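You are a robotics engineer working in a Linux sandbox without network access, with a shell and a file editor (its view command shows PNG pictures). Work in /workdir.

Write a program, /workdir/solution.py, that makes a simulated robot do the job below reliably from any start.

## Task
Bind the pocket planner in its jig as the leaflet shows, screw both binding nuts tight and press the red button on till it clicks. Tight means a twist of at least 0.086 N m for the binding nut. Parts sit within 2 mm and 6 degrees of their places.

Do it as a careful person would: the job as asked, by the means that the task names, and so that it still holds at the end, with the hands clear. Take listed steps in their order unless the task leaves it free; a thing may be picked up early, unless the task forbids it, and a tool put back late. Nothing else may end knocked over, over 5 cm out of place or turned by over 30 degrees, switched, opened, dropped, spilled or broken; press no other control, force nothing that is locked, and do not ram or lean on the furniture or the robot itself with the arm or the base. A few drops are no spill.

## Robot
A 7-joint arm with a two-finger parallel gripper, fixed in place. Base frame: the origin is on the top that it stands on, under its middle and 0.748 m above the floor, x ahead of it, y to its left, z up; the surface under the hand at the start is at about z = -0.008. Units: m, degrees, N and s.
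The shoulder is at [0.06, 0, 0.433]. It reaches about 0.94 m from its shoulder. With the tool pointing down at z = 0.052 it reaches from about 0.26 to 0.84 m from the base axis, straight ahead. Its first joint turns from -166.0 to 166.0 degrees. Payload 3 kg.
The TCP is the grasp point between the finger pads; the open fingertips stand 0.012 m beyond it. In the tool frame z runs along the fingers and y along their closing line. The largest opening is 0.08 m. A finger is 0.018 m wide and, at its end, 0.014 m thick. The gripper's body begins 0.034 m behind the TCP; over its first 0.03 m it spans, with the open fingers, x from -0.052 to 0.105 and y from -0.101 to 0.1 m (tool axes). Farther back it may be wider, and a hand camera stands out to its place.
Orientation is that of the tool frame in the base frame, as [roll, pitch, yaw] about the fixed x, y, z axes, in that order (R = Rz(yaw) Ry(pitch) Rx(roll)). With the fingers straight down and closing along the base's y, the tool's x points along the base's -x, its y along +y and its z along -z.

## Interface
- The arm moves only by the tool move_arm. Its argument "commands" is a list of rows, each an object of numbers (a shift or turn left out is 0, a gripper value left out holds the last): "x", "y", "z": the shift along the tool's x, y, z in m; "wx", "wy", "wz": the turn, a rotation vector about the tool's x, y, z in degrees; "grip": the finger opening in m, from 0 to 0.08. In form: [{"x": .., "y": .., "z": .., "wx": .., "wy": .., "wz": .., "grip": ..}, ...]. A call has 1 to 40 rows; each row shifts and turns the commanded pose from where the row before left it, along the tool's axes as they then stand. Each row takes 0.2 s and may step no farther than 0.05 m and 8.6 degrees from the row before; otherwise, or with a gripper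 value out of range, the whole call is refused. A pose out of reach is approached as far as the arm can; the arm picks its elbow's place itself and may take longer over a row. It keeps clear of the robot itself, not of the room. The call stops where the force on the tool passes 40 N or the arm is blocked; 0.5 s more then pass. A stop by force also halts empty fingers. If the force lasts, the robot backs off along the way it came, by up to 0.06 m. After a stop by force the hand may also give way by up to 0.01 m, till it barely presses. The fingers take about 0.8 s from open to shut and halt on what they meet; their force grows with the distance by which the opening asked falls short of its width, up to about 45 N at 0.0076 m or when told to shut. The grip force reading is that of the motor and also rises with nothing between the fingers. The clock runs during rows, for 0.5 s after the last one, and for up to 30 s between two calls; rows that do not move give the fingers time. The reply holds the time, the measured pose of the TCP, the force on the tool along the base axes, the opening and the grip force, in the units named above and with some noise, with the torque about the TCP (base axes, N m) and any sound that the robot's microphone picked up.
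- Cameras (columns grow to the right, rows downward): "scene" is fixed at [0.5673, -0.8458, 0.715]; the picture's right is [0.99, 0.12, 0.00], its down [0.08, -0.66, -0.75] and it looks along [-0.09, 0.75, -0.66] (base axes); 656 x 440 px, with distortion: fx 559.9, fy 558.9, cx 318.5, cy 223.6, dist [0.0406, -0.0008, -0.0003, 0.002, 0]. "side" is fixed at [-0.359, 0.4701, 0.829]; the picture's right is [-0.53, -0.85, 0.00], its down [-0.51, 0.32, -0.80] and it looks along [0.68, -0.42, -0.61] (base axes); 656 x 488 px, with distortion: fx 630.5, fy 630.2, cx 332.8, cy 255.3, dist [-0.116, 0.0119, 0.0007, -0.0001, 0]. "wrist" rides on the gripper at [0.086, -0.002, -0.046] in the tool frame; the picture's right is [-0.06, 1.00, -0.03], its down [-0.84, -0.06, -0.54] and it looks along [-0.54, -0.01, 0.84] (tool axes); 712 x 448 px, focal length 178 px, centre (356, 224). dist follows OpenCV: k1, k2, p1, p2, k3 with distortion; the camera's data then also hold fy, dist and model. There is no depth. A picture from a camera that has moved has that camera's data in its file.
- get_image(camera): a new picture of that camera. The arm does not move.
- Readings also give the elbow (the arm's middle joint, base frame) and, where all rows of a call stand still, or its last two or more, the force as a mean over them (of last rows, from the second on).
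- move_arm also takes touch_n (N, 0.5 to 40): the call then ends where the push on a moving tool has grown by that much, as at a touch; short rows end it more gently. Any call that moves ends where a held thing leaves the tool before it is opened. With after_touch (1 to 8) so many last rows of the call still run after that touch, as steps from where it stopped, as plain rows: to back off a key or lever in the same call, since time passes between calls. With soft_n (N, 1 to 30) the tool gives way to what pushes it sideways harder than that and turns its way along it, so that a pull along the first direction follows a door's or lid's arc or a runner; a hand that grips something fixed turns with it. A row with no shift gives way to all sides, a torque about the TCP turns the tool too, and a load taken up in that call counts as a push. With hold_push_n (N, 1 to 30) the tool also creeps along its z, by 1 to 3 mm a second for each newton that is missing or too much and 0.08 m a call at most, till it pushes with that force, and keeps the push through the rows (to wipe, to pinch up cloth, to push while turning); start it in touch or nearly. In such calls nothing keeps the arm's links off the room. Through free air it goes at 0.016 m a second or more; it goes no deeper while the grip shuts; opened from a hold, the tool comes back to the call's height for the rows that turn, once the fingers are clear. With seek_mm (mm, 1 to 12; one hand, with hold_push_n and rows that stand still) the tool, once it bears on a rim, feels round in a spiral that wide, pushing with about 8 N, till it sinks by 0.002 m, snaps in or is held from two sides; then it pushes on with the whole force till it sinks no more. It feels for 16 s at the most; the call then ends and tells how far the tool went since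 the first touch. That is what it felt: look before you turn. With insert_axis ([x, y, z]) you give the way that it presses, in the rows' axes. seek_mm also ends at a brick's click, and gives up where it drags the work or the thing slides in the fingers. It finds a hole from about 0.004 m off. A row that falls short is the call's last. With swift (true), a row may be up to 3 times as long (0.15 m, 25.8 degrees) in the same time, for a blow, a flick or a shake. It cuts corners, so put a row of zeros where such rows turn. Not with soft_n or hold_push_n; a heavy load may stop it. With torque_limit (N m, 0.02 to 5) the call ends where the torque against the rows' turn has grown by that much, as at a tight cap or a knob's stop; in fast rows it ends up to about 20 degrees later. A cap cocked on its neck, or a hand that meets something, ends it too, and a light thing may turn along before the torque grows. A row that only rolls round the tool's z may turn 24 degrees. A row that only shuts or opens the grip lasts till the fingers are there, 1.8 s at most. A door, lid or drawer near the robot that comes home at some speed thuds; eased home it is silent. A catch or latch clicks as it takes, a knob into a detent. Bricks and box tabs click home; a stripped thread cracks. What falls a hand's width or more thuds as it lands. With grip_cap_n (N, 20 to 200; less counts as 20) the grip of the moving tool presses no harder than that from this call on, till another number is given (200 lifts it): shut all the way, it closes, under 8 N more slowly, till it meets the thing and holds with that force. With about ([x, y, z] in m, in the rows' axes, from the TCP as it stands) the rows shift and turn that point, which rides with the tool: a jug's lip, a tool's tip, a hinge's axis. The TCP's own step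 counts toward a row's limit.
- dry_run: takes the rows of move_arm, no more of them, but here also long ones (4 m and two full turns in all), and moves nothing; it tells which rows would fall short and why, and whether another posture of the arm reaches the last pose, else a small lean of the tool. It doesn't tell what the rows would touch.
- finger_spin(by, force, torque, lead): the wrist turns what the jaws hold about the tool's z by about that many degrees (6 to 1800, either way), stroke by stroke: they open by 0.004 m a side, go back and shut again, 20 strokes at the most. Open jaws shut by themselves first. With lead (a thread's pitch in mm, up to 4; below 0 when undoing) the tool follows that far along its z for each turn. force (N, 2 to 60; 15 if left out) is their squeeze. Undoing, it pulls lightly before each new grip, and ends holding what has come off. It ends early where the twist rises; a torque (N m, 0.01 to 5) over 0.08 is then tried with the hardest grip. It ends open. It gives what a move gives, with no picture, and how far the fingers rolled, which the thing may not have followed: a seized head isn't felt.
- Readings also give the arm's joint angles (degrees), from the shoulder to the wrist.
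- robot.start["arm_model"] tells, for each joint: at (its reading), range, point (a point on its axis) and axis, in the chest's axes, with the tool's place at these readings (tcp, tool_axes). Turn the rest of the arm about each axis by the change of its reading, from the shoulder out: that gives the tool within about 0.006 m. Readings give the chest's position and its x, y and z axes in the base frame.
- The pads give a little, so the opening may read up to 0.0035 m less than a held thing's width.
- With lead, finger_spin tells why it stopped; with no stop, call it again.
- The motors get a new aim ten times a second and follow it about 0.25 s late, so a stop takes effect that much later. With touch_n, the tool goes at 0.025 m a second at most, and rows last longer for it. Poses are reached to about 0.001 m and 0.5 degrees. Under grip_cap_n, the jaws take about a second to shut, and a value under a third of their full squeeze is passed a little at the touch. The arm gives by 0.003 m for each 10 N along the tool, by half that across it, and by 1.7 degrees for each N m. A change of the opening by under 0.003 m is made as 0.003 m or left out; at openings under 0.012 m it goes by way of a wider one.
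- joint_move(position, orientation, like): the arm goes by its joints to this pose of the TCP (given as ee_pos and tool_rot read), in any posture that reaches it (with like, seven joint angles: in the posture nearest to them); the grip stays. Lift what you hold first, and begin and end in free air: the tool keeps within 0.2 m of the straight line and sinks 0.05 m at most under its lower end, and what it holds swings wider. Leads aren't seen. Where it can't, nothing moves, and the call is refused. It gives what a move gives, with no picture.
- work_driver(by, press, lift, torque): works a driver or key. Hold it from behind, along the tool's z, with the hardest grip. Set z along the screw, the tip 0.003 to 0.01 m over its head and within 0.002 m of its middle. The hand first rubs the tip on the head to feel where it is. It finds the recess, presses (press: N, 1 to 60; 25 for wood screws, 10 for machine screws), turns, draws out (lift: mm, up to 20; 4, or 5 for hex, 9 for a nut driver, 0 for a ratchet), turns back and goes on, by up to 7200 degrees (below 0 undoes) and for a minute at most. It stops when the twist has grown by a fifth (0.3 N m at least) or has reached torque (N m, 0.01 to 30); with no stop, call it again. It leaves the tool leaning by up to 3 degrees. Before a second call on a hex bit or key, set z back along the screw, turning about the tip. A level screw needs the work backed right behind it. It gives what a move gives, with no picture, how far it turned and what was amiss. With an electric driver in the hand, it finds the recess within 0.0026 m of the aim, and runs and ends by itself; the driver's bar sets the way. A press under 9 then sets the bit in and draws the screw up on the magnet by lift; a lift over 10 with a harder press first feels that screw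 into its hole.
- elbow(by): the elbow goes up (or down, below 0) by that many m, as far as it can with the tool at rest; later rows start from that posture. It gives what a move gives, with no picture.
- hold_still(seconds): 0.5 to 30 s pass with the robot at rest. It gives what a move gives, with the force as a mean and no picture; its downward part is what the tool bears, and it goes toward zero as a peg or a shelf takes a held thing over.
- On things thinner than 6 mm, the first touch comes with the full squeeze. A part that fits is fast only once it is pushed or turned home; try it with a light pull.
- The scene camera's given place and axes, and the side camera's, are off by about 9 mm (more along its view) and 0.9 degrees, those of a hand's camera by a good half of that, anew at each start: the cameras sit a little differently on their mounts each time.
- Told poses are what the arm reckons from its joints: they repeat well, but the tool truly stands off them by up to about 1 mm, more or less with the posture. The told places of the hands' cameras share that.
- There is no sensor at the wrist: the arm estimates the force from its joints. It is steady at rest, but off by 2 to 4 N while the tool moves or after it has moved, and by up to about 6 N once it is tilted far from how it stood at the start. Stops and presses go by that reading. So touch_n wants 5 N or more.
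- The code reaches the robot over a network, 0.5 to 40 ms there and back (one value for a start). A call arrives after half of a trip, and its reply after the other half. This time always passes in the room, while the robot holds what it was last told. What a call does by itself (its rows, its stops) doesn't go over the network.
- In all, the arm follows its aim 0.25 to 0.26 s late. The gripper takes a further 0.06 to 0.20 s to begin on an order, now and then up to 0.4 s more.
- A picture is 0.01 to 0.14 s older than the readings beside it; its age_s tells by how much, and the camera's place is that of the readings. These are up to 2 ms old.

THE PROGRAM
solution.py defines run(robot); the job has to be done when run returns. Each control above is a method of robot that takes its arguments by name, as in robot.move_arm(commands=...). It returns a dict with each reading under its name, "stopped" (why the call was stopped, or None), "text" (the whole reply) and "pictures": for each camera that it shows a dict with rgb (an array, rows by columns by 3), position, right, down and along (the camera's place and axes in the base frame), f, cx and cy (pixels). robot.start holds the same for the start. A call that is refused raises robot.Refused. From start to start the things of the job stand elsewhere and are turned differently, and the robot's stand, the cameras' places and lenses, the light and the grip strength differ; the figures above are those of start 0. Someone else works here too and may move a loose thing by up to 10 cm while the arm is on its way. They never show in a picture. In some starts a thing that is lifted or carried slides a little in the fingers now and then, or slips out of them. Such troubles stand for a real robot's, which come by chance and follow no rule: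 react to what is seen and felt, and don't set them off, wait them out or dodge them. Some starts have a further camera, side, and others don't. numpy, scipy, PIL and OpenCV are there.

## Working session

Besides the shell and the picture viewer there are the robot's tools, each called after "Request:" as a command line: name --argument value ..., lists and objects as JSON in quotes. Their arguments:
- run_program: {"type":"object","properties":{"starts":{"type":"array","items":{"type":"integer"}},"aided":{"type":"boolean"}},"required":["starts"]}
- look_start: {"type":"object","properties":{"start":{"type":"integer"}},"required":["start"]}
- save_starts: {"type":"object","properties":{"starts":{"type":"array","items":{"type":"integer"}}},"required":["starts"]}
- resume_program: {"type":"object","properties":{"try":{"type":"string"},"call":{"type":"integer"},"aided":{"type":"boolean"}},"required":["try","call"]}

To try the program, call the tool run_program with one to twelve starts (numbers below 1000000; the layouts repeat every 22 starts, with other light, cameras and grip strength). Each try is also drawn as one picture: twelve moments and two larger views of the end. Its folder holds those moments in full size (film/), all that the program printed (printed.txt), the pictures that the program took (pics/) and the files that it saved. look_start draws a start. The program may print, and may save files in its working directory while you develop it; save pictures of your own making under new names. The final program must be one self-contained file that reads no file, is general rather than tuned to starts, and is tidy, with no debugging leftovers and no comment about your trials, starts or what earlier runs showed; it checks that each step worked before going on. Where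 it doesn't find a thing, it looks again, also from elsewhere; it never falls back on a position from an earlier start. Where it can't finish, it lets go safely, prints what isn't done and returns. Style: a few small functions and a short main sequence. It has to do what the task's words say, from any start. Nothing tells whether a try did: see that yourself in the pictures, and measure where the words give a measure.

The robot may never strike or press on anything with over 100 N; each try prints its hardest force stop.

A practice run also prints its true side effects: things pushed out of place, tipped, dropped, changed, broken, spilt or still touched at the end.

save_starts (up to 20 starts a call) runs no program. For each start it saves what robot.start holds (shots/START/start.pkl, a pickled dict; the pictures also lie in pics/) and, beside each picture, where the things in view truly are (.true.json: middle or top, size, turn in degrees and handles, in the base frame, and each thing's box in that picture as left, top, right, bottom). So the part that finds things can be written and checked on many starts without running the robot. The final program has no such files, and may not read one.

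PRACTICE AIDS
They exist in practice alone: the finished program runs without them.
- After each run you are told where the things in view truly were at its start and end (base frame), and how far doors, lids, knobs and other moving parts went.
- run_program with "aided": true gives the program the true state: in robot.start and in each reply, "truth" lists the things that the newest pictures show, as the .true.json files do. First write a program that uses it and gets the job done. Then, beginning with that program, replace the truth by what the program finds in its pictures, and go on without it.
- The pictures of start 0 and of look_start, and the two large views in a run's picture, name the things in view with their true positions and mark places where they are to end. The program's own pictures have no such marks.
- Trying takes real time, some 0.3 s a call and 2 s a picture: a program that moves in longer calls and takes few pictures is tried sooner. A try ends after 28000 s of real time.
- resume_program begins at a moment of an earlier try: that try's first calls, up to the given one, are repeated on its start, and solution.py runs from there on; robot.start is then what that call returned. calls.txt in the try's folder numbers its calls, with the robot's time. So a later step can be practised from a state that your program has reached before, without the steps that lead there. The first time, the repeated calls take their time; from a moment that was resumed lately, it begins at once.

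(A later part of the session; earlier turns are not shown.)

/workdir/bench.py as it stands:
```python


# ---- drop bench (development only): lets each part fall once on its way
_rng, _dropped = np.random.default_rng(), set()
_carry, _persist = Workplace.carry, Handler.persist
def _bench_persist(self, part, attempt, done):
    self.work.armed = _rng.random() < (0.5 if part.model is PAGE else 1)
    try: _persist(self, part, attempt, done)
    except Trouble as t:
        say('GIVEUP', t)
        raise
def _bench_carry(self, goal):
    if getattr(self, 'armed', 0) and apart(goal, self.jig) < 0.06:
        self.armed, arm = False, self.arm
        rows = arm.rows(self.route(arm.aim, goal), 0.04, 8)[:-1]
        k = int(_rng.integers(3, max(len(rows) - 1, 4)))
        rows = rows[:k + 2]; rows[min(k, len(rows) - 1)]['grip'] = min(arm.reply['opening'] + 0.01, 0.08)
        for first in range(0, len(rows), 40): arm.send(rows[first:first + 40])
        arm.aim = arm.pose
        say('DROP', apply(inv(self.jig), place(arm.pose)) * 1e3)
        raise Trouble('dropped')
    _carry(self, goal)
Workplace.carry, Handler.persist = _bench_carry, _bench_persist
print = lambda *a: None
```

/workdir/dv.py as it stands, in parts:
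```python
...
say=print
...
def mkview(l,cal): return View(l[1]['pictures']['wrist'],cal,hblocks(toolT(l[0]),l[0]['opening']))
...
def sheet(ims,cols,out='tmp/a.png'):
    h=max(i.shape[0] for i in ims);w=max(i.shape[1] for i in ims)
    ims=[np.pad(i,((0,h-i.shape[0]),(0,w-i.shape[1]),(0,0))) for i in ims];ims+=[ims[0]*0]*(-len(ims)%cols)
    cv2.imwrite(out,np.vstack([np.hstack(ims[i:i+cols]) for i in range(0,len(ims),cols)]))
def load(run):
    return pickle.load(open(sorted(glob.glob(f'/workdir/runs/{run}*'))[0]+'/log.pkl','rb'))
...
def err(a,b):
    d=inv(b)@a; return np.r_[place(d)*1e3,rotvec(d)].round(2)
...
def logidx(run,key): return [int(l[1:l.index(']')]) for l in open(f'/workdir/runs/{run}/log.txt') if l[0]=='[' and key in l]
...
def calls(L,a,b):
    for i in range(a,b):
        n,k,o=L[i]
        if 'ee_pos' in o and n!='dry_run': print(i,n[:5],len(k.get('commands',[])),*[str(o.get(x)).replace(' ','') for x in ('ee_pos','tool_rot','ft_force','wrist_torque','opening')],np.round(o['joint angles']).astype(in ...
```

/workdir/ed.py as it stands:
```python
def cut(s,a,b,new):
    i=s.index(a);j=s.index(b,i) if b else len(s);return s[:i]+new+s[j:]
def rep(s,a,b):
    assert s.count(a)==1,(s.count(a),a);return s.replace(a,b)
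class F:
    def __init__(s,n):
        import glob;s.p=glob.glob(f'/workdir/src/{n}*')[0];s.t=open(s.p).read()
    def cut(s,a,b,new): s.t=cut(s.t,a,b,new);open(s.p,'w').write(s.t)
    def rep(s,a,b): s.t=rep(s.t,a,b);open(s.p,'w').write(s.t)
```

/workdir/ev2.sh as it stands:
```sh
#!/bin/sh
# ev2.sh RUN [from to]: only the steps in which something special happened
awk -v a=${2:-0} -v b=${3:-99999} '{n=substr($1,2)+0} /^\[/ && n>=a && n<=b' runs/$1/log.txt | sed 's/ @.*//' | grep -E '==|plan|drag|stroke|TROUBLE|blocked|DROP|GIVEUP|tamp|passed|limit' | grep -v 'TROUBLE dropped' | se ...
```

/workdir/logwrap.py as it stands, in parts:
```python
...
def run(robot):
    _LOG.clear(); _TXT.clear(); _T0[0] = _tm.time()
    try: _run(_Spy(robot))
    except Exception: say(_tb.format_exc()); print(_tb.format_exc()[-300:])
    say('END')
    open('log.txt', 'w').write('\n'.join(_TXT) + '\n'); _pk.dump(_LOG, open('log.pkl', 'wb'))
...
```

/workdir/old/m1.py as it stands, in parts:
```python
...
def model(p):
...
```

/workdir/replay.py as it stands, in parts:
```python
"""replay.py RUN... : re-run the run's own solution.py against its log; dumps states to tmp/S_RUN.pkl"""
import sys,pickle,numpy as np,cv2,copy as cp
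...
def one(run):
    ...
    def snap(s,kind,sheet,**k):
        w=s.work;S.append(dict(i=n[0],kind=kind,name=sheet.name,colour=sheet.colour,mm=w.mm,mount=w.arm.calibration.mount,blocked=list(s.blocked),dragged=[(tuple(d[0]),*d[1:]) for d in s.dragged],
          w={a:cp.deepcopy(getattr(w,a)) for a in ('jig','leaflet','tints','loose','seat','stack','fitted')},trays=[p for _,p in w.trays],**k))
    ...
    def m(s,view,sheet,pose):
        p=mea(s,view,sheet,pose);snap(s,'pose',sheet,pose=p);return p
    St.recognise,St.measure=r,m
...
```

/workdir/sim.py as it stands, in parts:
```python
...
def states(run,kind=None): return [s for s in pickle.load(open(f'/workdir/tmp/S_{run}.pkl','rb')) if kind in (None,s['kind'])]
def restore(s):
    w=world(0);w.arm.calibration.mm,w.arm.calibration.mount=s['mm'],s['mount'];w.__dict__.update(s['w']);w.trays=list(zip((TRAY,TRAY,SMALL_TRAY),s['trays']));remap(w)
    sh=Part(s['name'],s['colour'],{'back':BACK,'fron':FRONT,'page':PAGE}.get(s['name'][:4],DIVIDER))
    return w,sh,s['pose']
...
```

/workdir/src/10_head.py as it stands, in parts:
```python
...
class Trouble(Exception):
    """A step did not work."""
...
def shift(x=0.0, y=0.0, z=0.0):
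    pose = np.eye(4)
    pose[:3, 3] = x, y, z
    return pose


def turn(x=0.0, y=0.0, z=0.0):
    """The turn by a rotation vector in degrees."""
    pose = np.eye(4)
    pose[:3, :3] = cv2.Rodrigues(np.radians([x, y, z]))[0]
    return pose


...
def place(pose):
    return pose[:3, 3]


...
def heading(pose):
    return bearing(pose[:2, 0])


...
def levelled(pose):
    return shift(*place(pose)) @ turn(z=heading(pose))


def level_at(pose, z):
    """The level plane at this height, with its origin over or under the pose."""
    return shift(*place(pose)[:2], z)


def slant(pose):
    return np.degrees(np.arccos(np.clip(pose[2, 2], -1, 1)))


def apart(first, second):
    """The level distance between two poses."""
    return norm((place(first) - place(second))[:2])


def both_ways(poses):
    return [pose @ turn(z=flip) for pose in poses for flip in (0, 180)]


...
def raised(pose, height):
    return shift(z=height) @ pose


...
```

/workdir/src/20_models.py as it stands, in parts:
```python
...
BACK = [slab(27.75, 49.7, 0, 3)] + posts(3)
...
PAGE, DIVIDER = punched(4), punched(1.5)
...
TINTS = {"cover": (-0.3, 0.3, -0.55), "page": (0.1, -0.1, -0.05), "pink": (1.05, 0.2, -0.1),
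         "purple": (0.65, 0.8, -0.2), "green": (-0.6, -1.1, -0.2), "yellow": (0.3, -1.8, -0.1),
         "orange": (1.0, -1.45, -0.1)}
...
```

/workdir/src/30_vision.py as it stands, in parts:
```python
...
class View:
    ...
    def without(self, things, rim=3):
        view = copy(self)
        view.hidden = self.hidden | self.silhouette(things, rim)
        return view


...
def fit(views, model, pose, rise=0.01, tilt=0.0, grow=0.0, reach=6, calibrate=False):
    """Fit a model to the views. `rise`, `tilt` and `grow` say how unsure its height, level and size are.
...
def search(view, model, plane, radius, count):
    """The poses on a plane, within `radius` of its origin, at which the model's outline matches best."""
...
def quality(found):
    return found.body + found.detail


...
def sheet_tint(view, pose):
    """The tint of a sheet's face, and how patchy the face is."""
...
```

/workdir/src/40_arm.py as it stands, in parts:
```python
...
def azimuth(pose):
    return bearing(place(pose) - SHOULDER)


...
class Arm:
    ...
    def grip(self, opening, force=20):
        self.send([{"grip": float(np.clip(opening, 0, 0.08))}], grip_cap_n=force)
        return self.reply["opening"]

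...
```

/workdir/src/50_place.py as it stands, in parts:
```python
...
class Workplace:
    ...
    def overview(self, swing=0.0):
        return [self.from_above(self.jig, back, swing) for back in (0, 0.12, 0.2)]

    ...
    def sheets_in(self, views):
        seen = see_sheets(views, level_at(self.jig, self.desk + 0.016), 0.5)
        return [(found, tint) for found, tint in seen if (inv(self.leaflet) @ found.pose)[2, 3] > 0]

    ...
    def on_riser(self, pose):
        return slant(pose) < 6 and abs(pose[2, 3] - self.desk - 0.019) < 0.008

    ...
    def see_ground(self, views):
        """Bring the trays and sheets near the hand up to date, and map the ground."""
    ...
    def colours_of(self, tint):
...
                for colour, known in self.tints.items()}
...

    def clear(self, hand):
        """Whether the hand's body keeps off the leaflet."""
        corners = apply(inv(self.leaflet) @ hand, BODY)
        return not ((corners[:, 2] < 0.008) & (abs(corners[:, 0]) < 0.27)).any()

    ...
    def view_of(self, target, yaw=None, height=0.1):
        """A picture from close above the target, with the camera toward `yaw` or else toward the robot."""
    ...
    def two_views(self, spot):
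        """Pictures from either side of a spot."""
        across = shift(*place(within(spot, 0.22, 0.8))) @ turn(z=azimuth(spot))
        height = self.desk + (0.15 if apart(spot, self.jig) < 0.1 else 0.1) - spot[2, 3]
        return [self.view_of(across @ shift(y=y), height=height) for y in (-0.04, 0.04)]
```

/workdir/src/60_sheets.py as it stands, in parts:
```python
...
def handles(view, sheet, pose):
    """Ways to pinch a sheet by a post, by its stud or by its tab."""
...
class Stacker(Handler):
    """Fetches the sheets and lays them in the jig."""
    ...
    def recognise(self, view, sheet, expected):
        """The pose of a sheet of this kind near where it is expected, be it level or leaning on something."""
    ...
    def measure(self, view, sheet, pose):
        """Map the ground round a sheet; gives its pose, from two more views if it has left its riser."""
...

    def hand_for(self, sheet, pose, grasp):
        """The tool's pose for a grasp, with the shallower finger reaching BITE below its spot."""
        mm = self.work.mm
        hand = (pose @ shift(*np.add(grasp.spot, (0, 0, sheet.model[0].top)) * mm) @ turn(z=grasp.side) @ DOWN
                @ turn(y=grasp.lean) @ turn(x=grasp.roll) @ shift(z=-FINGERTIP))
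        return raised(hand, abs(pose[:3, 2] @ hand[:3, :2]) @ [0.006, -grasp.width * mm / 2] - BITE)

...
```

```bash
cd /workdir && export PYTHONPATH=$PYTHONPATH:.; cat > tmp/p1.py <<'E'
from ed import F
f=F('50')
f.cut('    def colours_of(','    def clear(','''    def colours_of(self, tint):
        """The colours that a tint may stand for; an overexposed one tells less."""
        gaps = {colour: norm((0.65 * known + 0.35 * np.array(TINTS[colour]) - tint) * [1, 0.6, 1])
                for colour, known in self.tints.items()}
        return [colour for colour in gaps if gaps[colour] < min(gaps.values()) + (0.45 if tint[2] > -0.015 else 0.15)]

''')
f.rep("self.tints, self.loose, self.trays = dict(TINTS), [], []","self.tints, self.loose, self.trays = {}, [], []")
f=F('60')
f.cut('    def recognise(','    def measure(','''    def recognise(self, view, sheet, expected):
        """The pose of a sheet of this kind near where it is expected, be it level or leaning on something."""
        work, fits = self.work, []
        others = [pose for colour, pose in work.loose if pose is not expected and colour != "cover" and work.on_riser(pose)]

        def alike(pose):
            tint, patchy = sheet_tint(view, pose)
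            return patchy < 0.3 and sheet.colour in work.colours_of(tint) and all(apart(pose, other) > 0.01 for other in others)

        planes = [levelled(expected)] + [level_at(expected, work.desk + z) for z in np.arange(6) * 0.014]
        planes += [level_at(expected, work.desk + 0.02) @ turn(z=heading(work.jig) + yaw) @ turn(y=tilt) @ shift(z=z)
                   for z, tilt, yaw in product((0, 0.02, -0.02, 0.04, -0.04), (22, 45), range(0, 360, 45))]
        for number, plane in enumerate(planes):
            guesses = [expected] * (number == 0) + search(view, PAGE, plane, 0.12, 8)
            for guess in islice(filter(alike, guesses), 3):
                rough = max((fit([view], sheet.model[:1], guess @ turn(*tilt), tilt=15, reach=8)
                             for tilt in ((0, 0), (14, 0), (-14, 0), (0, 14), (0, -14))), key=quality)
                found = max((fit([view], sheet.model, pose, tilt=10) for pose in both_ways([rough.pose])), key=quality)
                if found.body > 0.55 and found.detail > 0.45 and quality(found) > 1.2 and alike(found.pose):
                    fits.append((quality(found) - 4 * apart(found.pose, expected), found.pose))
            if any(score > 1.55 - 0.012 * number for score, _ in fits):
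                break
        say('    recognise', number, sorted({(int(s * 20) * 5, int(apart(p, expected) * 200) * 5, int(slant(p) / 5) * 5) for s, p in fits})[::-1][:3])
        return max(fits, key=lambda entry: entry[0])[1] if fits else None

''')
E
python3 tmp/p1.py; cat > tmp/r6.py <<'E'
from sim import *
from multiprocessing import Pool
cv2.setNumThreads(0)
def one(run):
    out=[];msg=[];dv.say=lambda *a:msg.append(a[1:]);seen=[]
    for s in states(run,'rec'):
        w,sh,old=restore(s);v=mkview(s['pic'],w.arm.calibration);e=s['expected']
        if any(n==s['name'] and norm(p-place(v.pose))<.004 for n,p in seen): continue
        seen.append((s['name'],place(v.pose)))
        e=next((p for c,p in w.loose if c==sh.colour and np.allclose(p,e)),e)
        t0=time.time();pose=Stacker(w).recognise(v,sh,e);t0=time.time()-t0
        T=[t for t in s['pic'][1]['truth'] if t['name']==s['name']]
        t=min(T,key=lambda t:norm((t['centre']-place(e if pose is None else pose))[:2])) if T else None
        d=norm((t['centre']-place(e))[:2]) if t else 9
        wrong=pose is not None and (t is None or norm(t['centre']-place(pose))>(.03 if sh.model is BACK else .012) or abs((heading(pose)-t['yaw']+180)%360-180)>30)
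        if wrong or (pose is None and d<.13): print(run[9:],s['i'],s['name'][:5],'WRONG' if wrong else 'none',t and t['tilt'],round(d*1e3),msg[-1],round(t0),flush=True)
        out.append(t0)
    return out
if __name__=='__main__':
    T=sum(Pool(2).map(one,[f[6:-4] for f in sorted(glob.glob('tmp/S_%s*.pkl'%''.join(sys.argv[1:])))],1),[]);print(len(T),np.percentile(T,[50,90,99,100]))
E
time python3 tmp/r6.py
```

```text
88 64 back  none 98 65 (86, []) 18
88 68 back  none 98 65 (86, []) 26
104 670 yello WRONG 13 128 (32, [(115, 10, 20)]) 10
104 690 yello WRONG 12 129 (27, [(120, 0, 30)]) 9
104 1228 yello WRONG 17 173 (57, [(110, 40, 20)]) 19
104 1252 yello WRONG 17 226 (33, [(115, 5, 20)]) 11
104 1274 yello WRONG 17 260 (50, [(95, 65, 25)]) 14
104 1306 yello WRONG 17 240 (61, [(85, 100, 20)]) 14
95 804 yello WRONG 0 164 (50, [(95, 125, 5), (90, 125, 5)]) 10
91 375 purpl none 20 49 (86, []) 20
91 379 purpl WRONG 20 49 (47, [(120, 35, 65)]) 11
91 401 purpl none 19 2 (86, []) 21
304 [ 0.346  3.961 29.251 31.513]
real	5m57.816s
user	11m23.025s
sys	0m5.595s
```

```bash
cd /workdir && export PYTHONPATH=$PYTHONPATH:.; cat > tmp/p1.py <<'E'
from ed import F
f=F('60')
f.cut('    def measure(','    def hand_for(','''    def measure(self, view, sheet, expected):
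        """The sheet's pose, or None; one that has moved is confirmed in two more views. Maps the ground round it."""
        work, views = self.work, [view]
        if (pose := self.recognise(view, sheet, expected)) is None:
            return None
        if not work.on_riser(pose) or apart(pose, expected) > 0.015:
            views = work.two_views(pose) + views
            guesses = both_ways([pose] + [raised(levelled(pose), z) for z in (0, -0.006, 0.006)])
            found = max((fit(views, sheet.model, guess, tilt=15, reach=8) for guess in guesses), key=quality)
            say('    measure', err(found.pose, pose), found.body, found.detail)
            if quality(found) < 1.15:
                return None
            pose = found.pose
        taken = min(work.loose, key=lambda entry: (entry[0] != sheet.colour, apart(entry[1], pose)))
        work.loose = [entry for entry in work.loose if entry is not taken]
        work.see_ground([view.without([(sheet.model, pose)]) for view in views])
        self.handles = handles(views[0], sheet, pose)
        return pose

    def find(self, sheet):
        """Look for a sheet where its kind was last seen, and over the whole desk if it isn't there."""
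        work = self.work
        self.arm.grip(0.08)
        last = [entry for entry in work.loose if entry[0] == sheet.colour][:1]
        for swing, side in (0, 60), (10, -60), (None, 120):
            for expected in [pose for colour, pose in work.loose if colour == sheet.colour]:
                for yaw in None, azimuth(expected) + side:
                    if (pose := self.measure(work.view_of(expected, yaw), sheet, expected)) is not None:
                        return pose
            if swing is not None:
                seen = work.sheets_in(work.overview(swing))
                work.loose = [(colour, found.pose) for found, tint in seen for colour in work.colours_of(tint)] + last
        raise Trouble(f"the {sheet.name} is not to be seen")

''')
s=open('replay.py').read().replace("p=mea(s,view,sheet,pose);snap(s,'pose',sheet,pose=p);return p","p=mea(s,view,sheet,pose);p is None or snap(s,'pose',sheet,pose=p);return p");open('replay.py','w').write(s)
E
python3 tmp/p1.py; ./ev2.sh 037_start103 100 240 | cut -c1-300; cat > tmp/q1.py <<'E'
from dv import *
L=load('037_start103');i=logidx('037_start103','fell short')[0];calls(L,i-6,i+5);print(L[i-1][2]['text'][-600:])
E
python3 tmp/q1.py; ./ev2.sh 037_start93 | grep -B1 -A2 "no room" | cut -c1-300; ./ev2.sh 037_start106 100 330| cut -c1-400
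```

```text
; DROP [-28 10 72]
[108] == page block; plan (90,0,0,-4) 2 r44 t[16 40] z44 ; TROUBLE the arm fell short
[139] == page block; plan (90,0,0,-4) 2 r44 t[15 40] z44 ; TROUBLE the arm fell short
[170] == page block; plan (90,0,0,-4) 2 r45 t[15 40] z43 ; TROUBLE the arm fell short
[201] == page block; plan (-90,23,10,0) 2 r45 t[13 39] z47 ; TROUBLE it slipped out of the fingers
122 move_ 1 [0.5055,0.0202,0.09] [152.5,-44.8,-7.4] [0.4,-0.5,-0.4] [-0.26,0.0,0.04] 0.0664 [  84   72  -50  150    9  -20 -110] 
124 move_ 10 [0.4919,0.0141,0.058] [152.5,-44.8,-7.4] [-0.5,0.1,1.3] [-0.28,-0.03,-0.17] 0.0664 [  83   77  -44  148   14  -22 -110] 
125 move_ 11 [0.4985,0.0075,0.0506] [152.5,-44.8,-7.4] [-1.3,0.7,1.2] [-0.25,0.07,-0.09] 0.0664 [  81   78  -44  146   14  -23 -110] 
126 move_ 1 [0.4987,0.0074,0.0506] [152.5,-45.2,-7.1] [-0.6,0.1,1.6] [-0.13,0.04,0.02] 0.0575 [  81   79  -44  146   14  -23 -110] 
127 move_ 18 [0.5031,0.0008,0.0983] [155.8,-38.9,-0.9] [0.4,1.3,-0.2] [-0.43,0.17,-0.25] 0.0575 [  72   65  -48  153    4  -33 -126] 
128 hold_ 0 [0.503,0.0009,0.0981] [155.8,-38.9,-0.9] [0.5,1.4,-0.1] [-0.43,0.18,-0.26] 0.0575 [  72   65  -48  153    4  -33 -126] 
129 move_ 6 [0.4975,0.0079,0.0614] [152.7,-44.9,-7.2] [0.1,0.2,-0.7] [-0.3,-0.01,-0.11] 0.0575 [  80   76  -44  148   18  -24 -116] 
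130 move_ 11 [0.4987,0.008,0.0568] [152.8,-45.0,-7.3] [0.1,0.1,-0.4] [-0.23,0.0,-0.11] 0.0575 [  80   77  -43  147   18  -23 -115] stopped in row 7: the force on the tool changed by as much a
131 move_ 1 [0.4987,0.008,0.0568] [152.8,-45.0,-7.3] [-0.3,0.2,-0.7] [-0.24,0.01,-0.1] 0.0656 [  80   77  -43  147   18  -23 -115] 
132 move_ 3 [0.4986,0.0083,0.1015] [152.8,-44.9,-7.3] [-0.4,0.4,-3.3] [-0.4,-0.14,-0.15] 0.0656 [  82   70  -48  152   15  -23 -118] 
clock: 214.7
ee_pos: [0.5031, 0.0008, 0.0983]
tool_rot: [155.8, -38.9, -0.9]
ft_force: [0.4, 1.3, -0.2]
wrist_torque: [-0.43, 0.17, -0.25]
opening: 0.0575
gripper_force: 20.2
joint angles: [71.8, 65.1, -47.8, 152.7, 4.4, -32.8, -125.5]
elbow: [0.2149, 0.2751, 0.5161]
out of reach, approached as far as the arm can: row 5 (row 5: joint 6 at its end (1 is at the shoulder); short by 0.004 m and 5.0 degrees)
joints allow a turn about the tool's z of: [260.0, -100.0]
chest position: [0.0001, 0.0, 0.4329]
chest axes: [[1.0, -0.0001, 0.0], [0.0001, 1.0, 0.0], [0.0, 0.0, 1.0]]
[883] == binding nut; plan 3 270 0 -4; DROP [-4 -69 74]
[915] == binding nut; TROUBLE there is no room for the fingers
[990] == button; plan 3 90 0 0; DROP [79 -156 67]
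; DROP [-40 16 71]
[114] == page block; plan (90,0,0,0) 4 r42 t[0 -3] z18 ; drag ((19,-38),(-15,15),0) to [-15 36 -18 -3 0 0] t[30 -15] z36; stroke 0 0; plan (-90,0,0,-8) 2 r43 t[13 -14] z27 ; TROUBLE the jig is not to be seen
[170] == page block; plan (-90,-12,0,-4) 2 r43 t[17 -9] z34 ; STOP move_arm stopped in row 4: the force on the tool passed its limi; TROUBLE stopped in row 4: the force on the tool passed its limit at 4
```

```bash
cd /workdir && ls && wc -l src/* && cat build.sh bench.sh
```

```text
bench.py
bench.sh
bs.py
build.sh
crop.py
dr.py
drops.py
dv.py
e1.py
e2.py
e3.py
e4.py
e5.py
e6.py
e7.py
e8.py
ed.py
ev.sh
ev2.sh
exp_base.py
f1.py
g1.py
jt.py
lg.sh
lint.py
logwrap.py
mfit.py
mkres.py
mont.py
old
pics
pics.py
replay.py
res.sh
runs
seq.py
shots
sim.py
slips.py
sm.sh
solution.py
src
start0
t1.py
t10.py
t11.py
t2.py
t3.py
t4.py
t5.py
t6.py
t7.py
t8.py
t9.py
tail.py
tmp
truth.py
vt.py
  118 src/10_head.py
   61 src/20_models.py
  339 src/30_vision.py
  202 src/40_arm.py
   95 src/45_ground.py
  324 src/50_place.py
  381 src/60_sheets.py
  207 src/70_fittings.py
   30 src/90_main.py
 1757 total
cat src/*.py logwrap.py > solution.py && python -c "import solution"
cat src/*.py bench.py logwrap.py > solution.py && python3 -c "import solution"
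```

```bash
cd /workdir && cat src/10_head* src/20_models*
```

```text
"""Bind the pocket planner: stack it in the jig, screw on the nuts, press on the button.

Every part is measured by fitting the edges of a small model to the hand camera's pictures.
Poses are 4 x 4 matrices in metres. Models are in nominal millimetres, with z up from the
part's underside; their true scale is measured together with the camera's mount.
"""
from collections import namedtuple
from contextlib import suppress
from copy import copy
from functools import cache, partial
from heapq import heappop, heappush
from itertools import chain, islice, product

import cv2
import numpy as np
from numpy.linalg import inv, norm
from scipy.optimize import linear_sum_assignment, minimize
from scipy.spatial.transform import Rotation


class Trouble(Exception):
    """A step did not work."""


# ---------------------------------------------------------------- geometry

def shift(x=0.0, y=0.0, z=0.0):
    pose = np.eye(4)
    pose[:3, 3] = x, y, z
    return pose


def turn(x=0.0, y=0.0, z=0.0):
    """The turn by a rotation vector in degrees."""
    pose = np.eye(4)
    pose[:3, :3] = cv2.Rodrigues(np.radians([x, y, z]))[0]
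    return pose


def scaled(size):
    return np.diag([size, size, size, 1])


def apply(pose, points):
    return np.asarray(points, float) @ pose[:3, :3].T + pose[:3, 3]


def place(pose):
    return pose[:3, 3]


def rotvec(pose):
    return Rotation.from_matrix(pose[:3, :3]).as_rotvec(degrees=True)


def bearing(vector):
    return np.degrees(np.arctan2(vector[1], vector[0]))


def heading(pose):
    return bearing(pose[:2, 0])


def unit(vectors):
    return vectors / (norm(vectors, axis=-1, keepdims=True) + 1e-12)


def at_height(points, z):
    return np.column_stack([points, np.full(len(points), z)])


def levelled(pose):
    return shift(*place(pose)) @ turn(z=heading(pose))


def level_at(pose, z):
    """The level plane at this height, with its origin over or under the pose."""
    return shift(*place(pose)[:2], z)


def slant(pose):
    return np.degrees(np.arccos(np.clip(pose[2, 2], -1, 1)))


def apart(first, second):
    """The level distance between two poses."""
    return norm((place(first) - place(second))[:2])


def both_ways(poses):
    return [pose @ turn(z=flip) for pose in poses for flip in (0, 180)]


def facing(pose, other):
    """The pose turned round if that makes it head more like the other."""
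    return max(both_ways([pose]), key=lambda way: way[:3, 0] @ other[:3, 0])


def match(pattern, spots):
    """The level pose, with scale, that lays most points of a pattern on the spots."""
    pattern, spots = pattern[:, :2] @ [1, 1j], spots[:, :2] @ [1, 1j]
    spin, centre = 1, spots.mean()
    for _ in range(8):
        gaps = abs(spin * pattern[:, None] + centre - spots)
        rows, columns = linear_sum_assignment(gaps ** 2)
        spin, centre = np.polyfit(pattern[rows], spots[columns], 1, w=1 / np.hypot(gaps[rows, columns], 0.008))
    return shift(centre.real, centre.imag) @ turn(z=np.angle(spin, True)) @ scaled(abs(spin))


def raised(pose, height):
    return shift(z=height) @ pose


def spun(pose, angle):
    """The pose turned about the upright through itself."""
    return shift(*place(pose)) @ turn(z=angle) @ shift(*-place(pose)) @ pose


# ---------------------------------------------------------------- models

Prism = namedtuple("Prism", "outline bottom top solid", defaults=[True])
Part = namedtuple("Part", "name colour model")


def slab(half_x, half_y, bottom, top, centre=(0, 0)):
    return Prism(centre + np.array([(-1, -1), (1, -1), (1, 1), (-1, 1)]) * [half_x, half_y], bottom, top)


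def rod(centre, radius, bottom, top):
    angles = np.radians(np.arange(0, 360, 15))
    return Prism(centre + radius * np.c_[np.cos(angles), np.sin(angles)], bottom, top)


def hole(centre, radius, top):
    return Prism(rod(centre, radius, 0, 0).outline[::-1], 0, top, False)


def punched(thickness):
    return [slab(27.75, 49.7, 0, thickness)] + [hole(post, 3.35, thickness) for post in POSTS]


def posts(bottom):
    return [prism for post in POSTS for prism in (rod(post, 2.48, bottom, 40.9), rod(post, 1.46, POST_TOP, POST_TOP))]


def guide(side_x, side_y):
    corner = [(28.9, 37), (34.4, 37), (34.4, 56.4), (17, 56.4), (17, 50.9), (28.9, 50.9)]
    return Prism((np.array(corner) * [side_x, side_y])[::side_x * side_y], -8, 5)


def middle(fitting):
    """The middle of a nut or button at this pose."""
    return apply(fitting, (0, 0, 0.006))


def tray(half_x, half_y, wall):
    return [slab(half_x, half_y, 0, 8), slab(half_x, 2.5, 8, wall, (0, half_y - 2.5))]


RISERS = list(product((-90, 0, 90), (-72, 72)))
TRAY, SMALL_TRAY = tray(132.5, 142.5, 33) + [slab(16, 36, 8, 16, riser) for riser in RISERS], tray(70, 24.5, 26)
POSTS, STUD = [(-19, 30), (-19, -30)], (12, 0)
GUIDE_TOP, POST_SHOULDER, POST_TOP, STUD_TOP = 5, 33.4, 42.2, 37
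JIG = [slab(59.55, 79.6, -25.3, -8.15), slab(22.7, 44.7, -8, 0)] + [guide(*s) for s in product((1, -1), (1, -1))]
BACK = [slab(27.75, 49.7, 0, 3)] + posts(3)
FRONT = punched(3) + [rod(STUD, 3, 3, 6.5)]
PAGE, DIVIDER = punched(4), punched(1.5)
NUT = Part("binding nut", "brass", [rod((0, 0), 4.6, 0, 4), rod((0, 0), 8.3, 4, 10.9)])
BUTTON = Part("button", "red", [hole((0, 0), 3.2, 0), rod((0, 0), 7.9, 0, 7), rod((0, 0), 6.5, 9, 9)])

# Rough tints: log of red / green, log of blue / green, a quarter of the log of brightness.
TINTS = {"cover": (-0.3, 0.3, -0.55), "page": (0.1, -0.1, -0.05), "pink": (1.05, 0.2, -0.1),
         "purple": (0.65, 0.8, -0.2), "green": (-0.6, -1.1, -0.2), "yellow": (0.3, -1.8, -0.1),
         "orange": (1.0, -1.45, -0.1)}
DIVIDERS = list(TINTS)[2:]
# The directions of those tints, in degrees, as the leaflet prints them.
INKS = {"pink": 16, "purple": 59, "green": -124, "yellow": -77, "orange": -40, "cover": 110}
```

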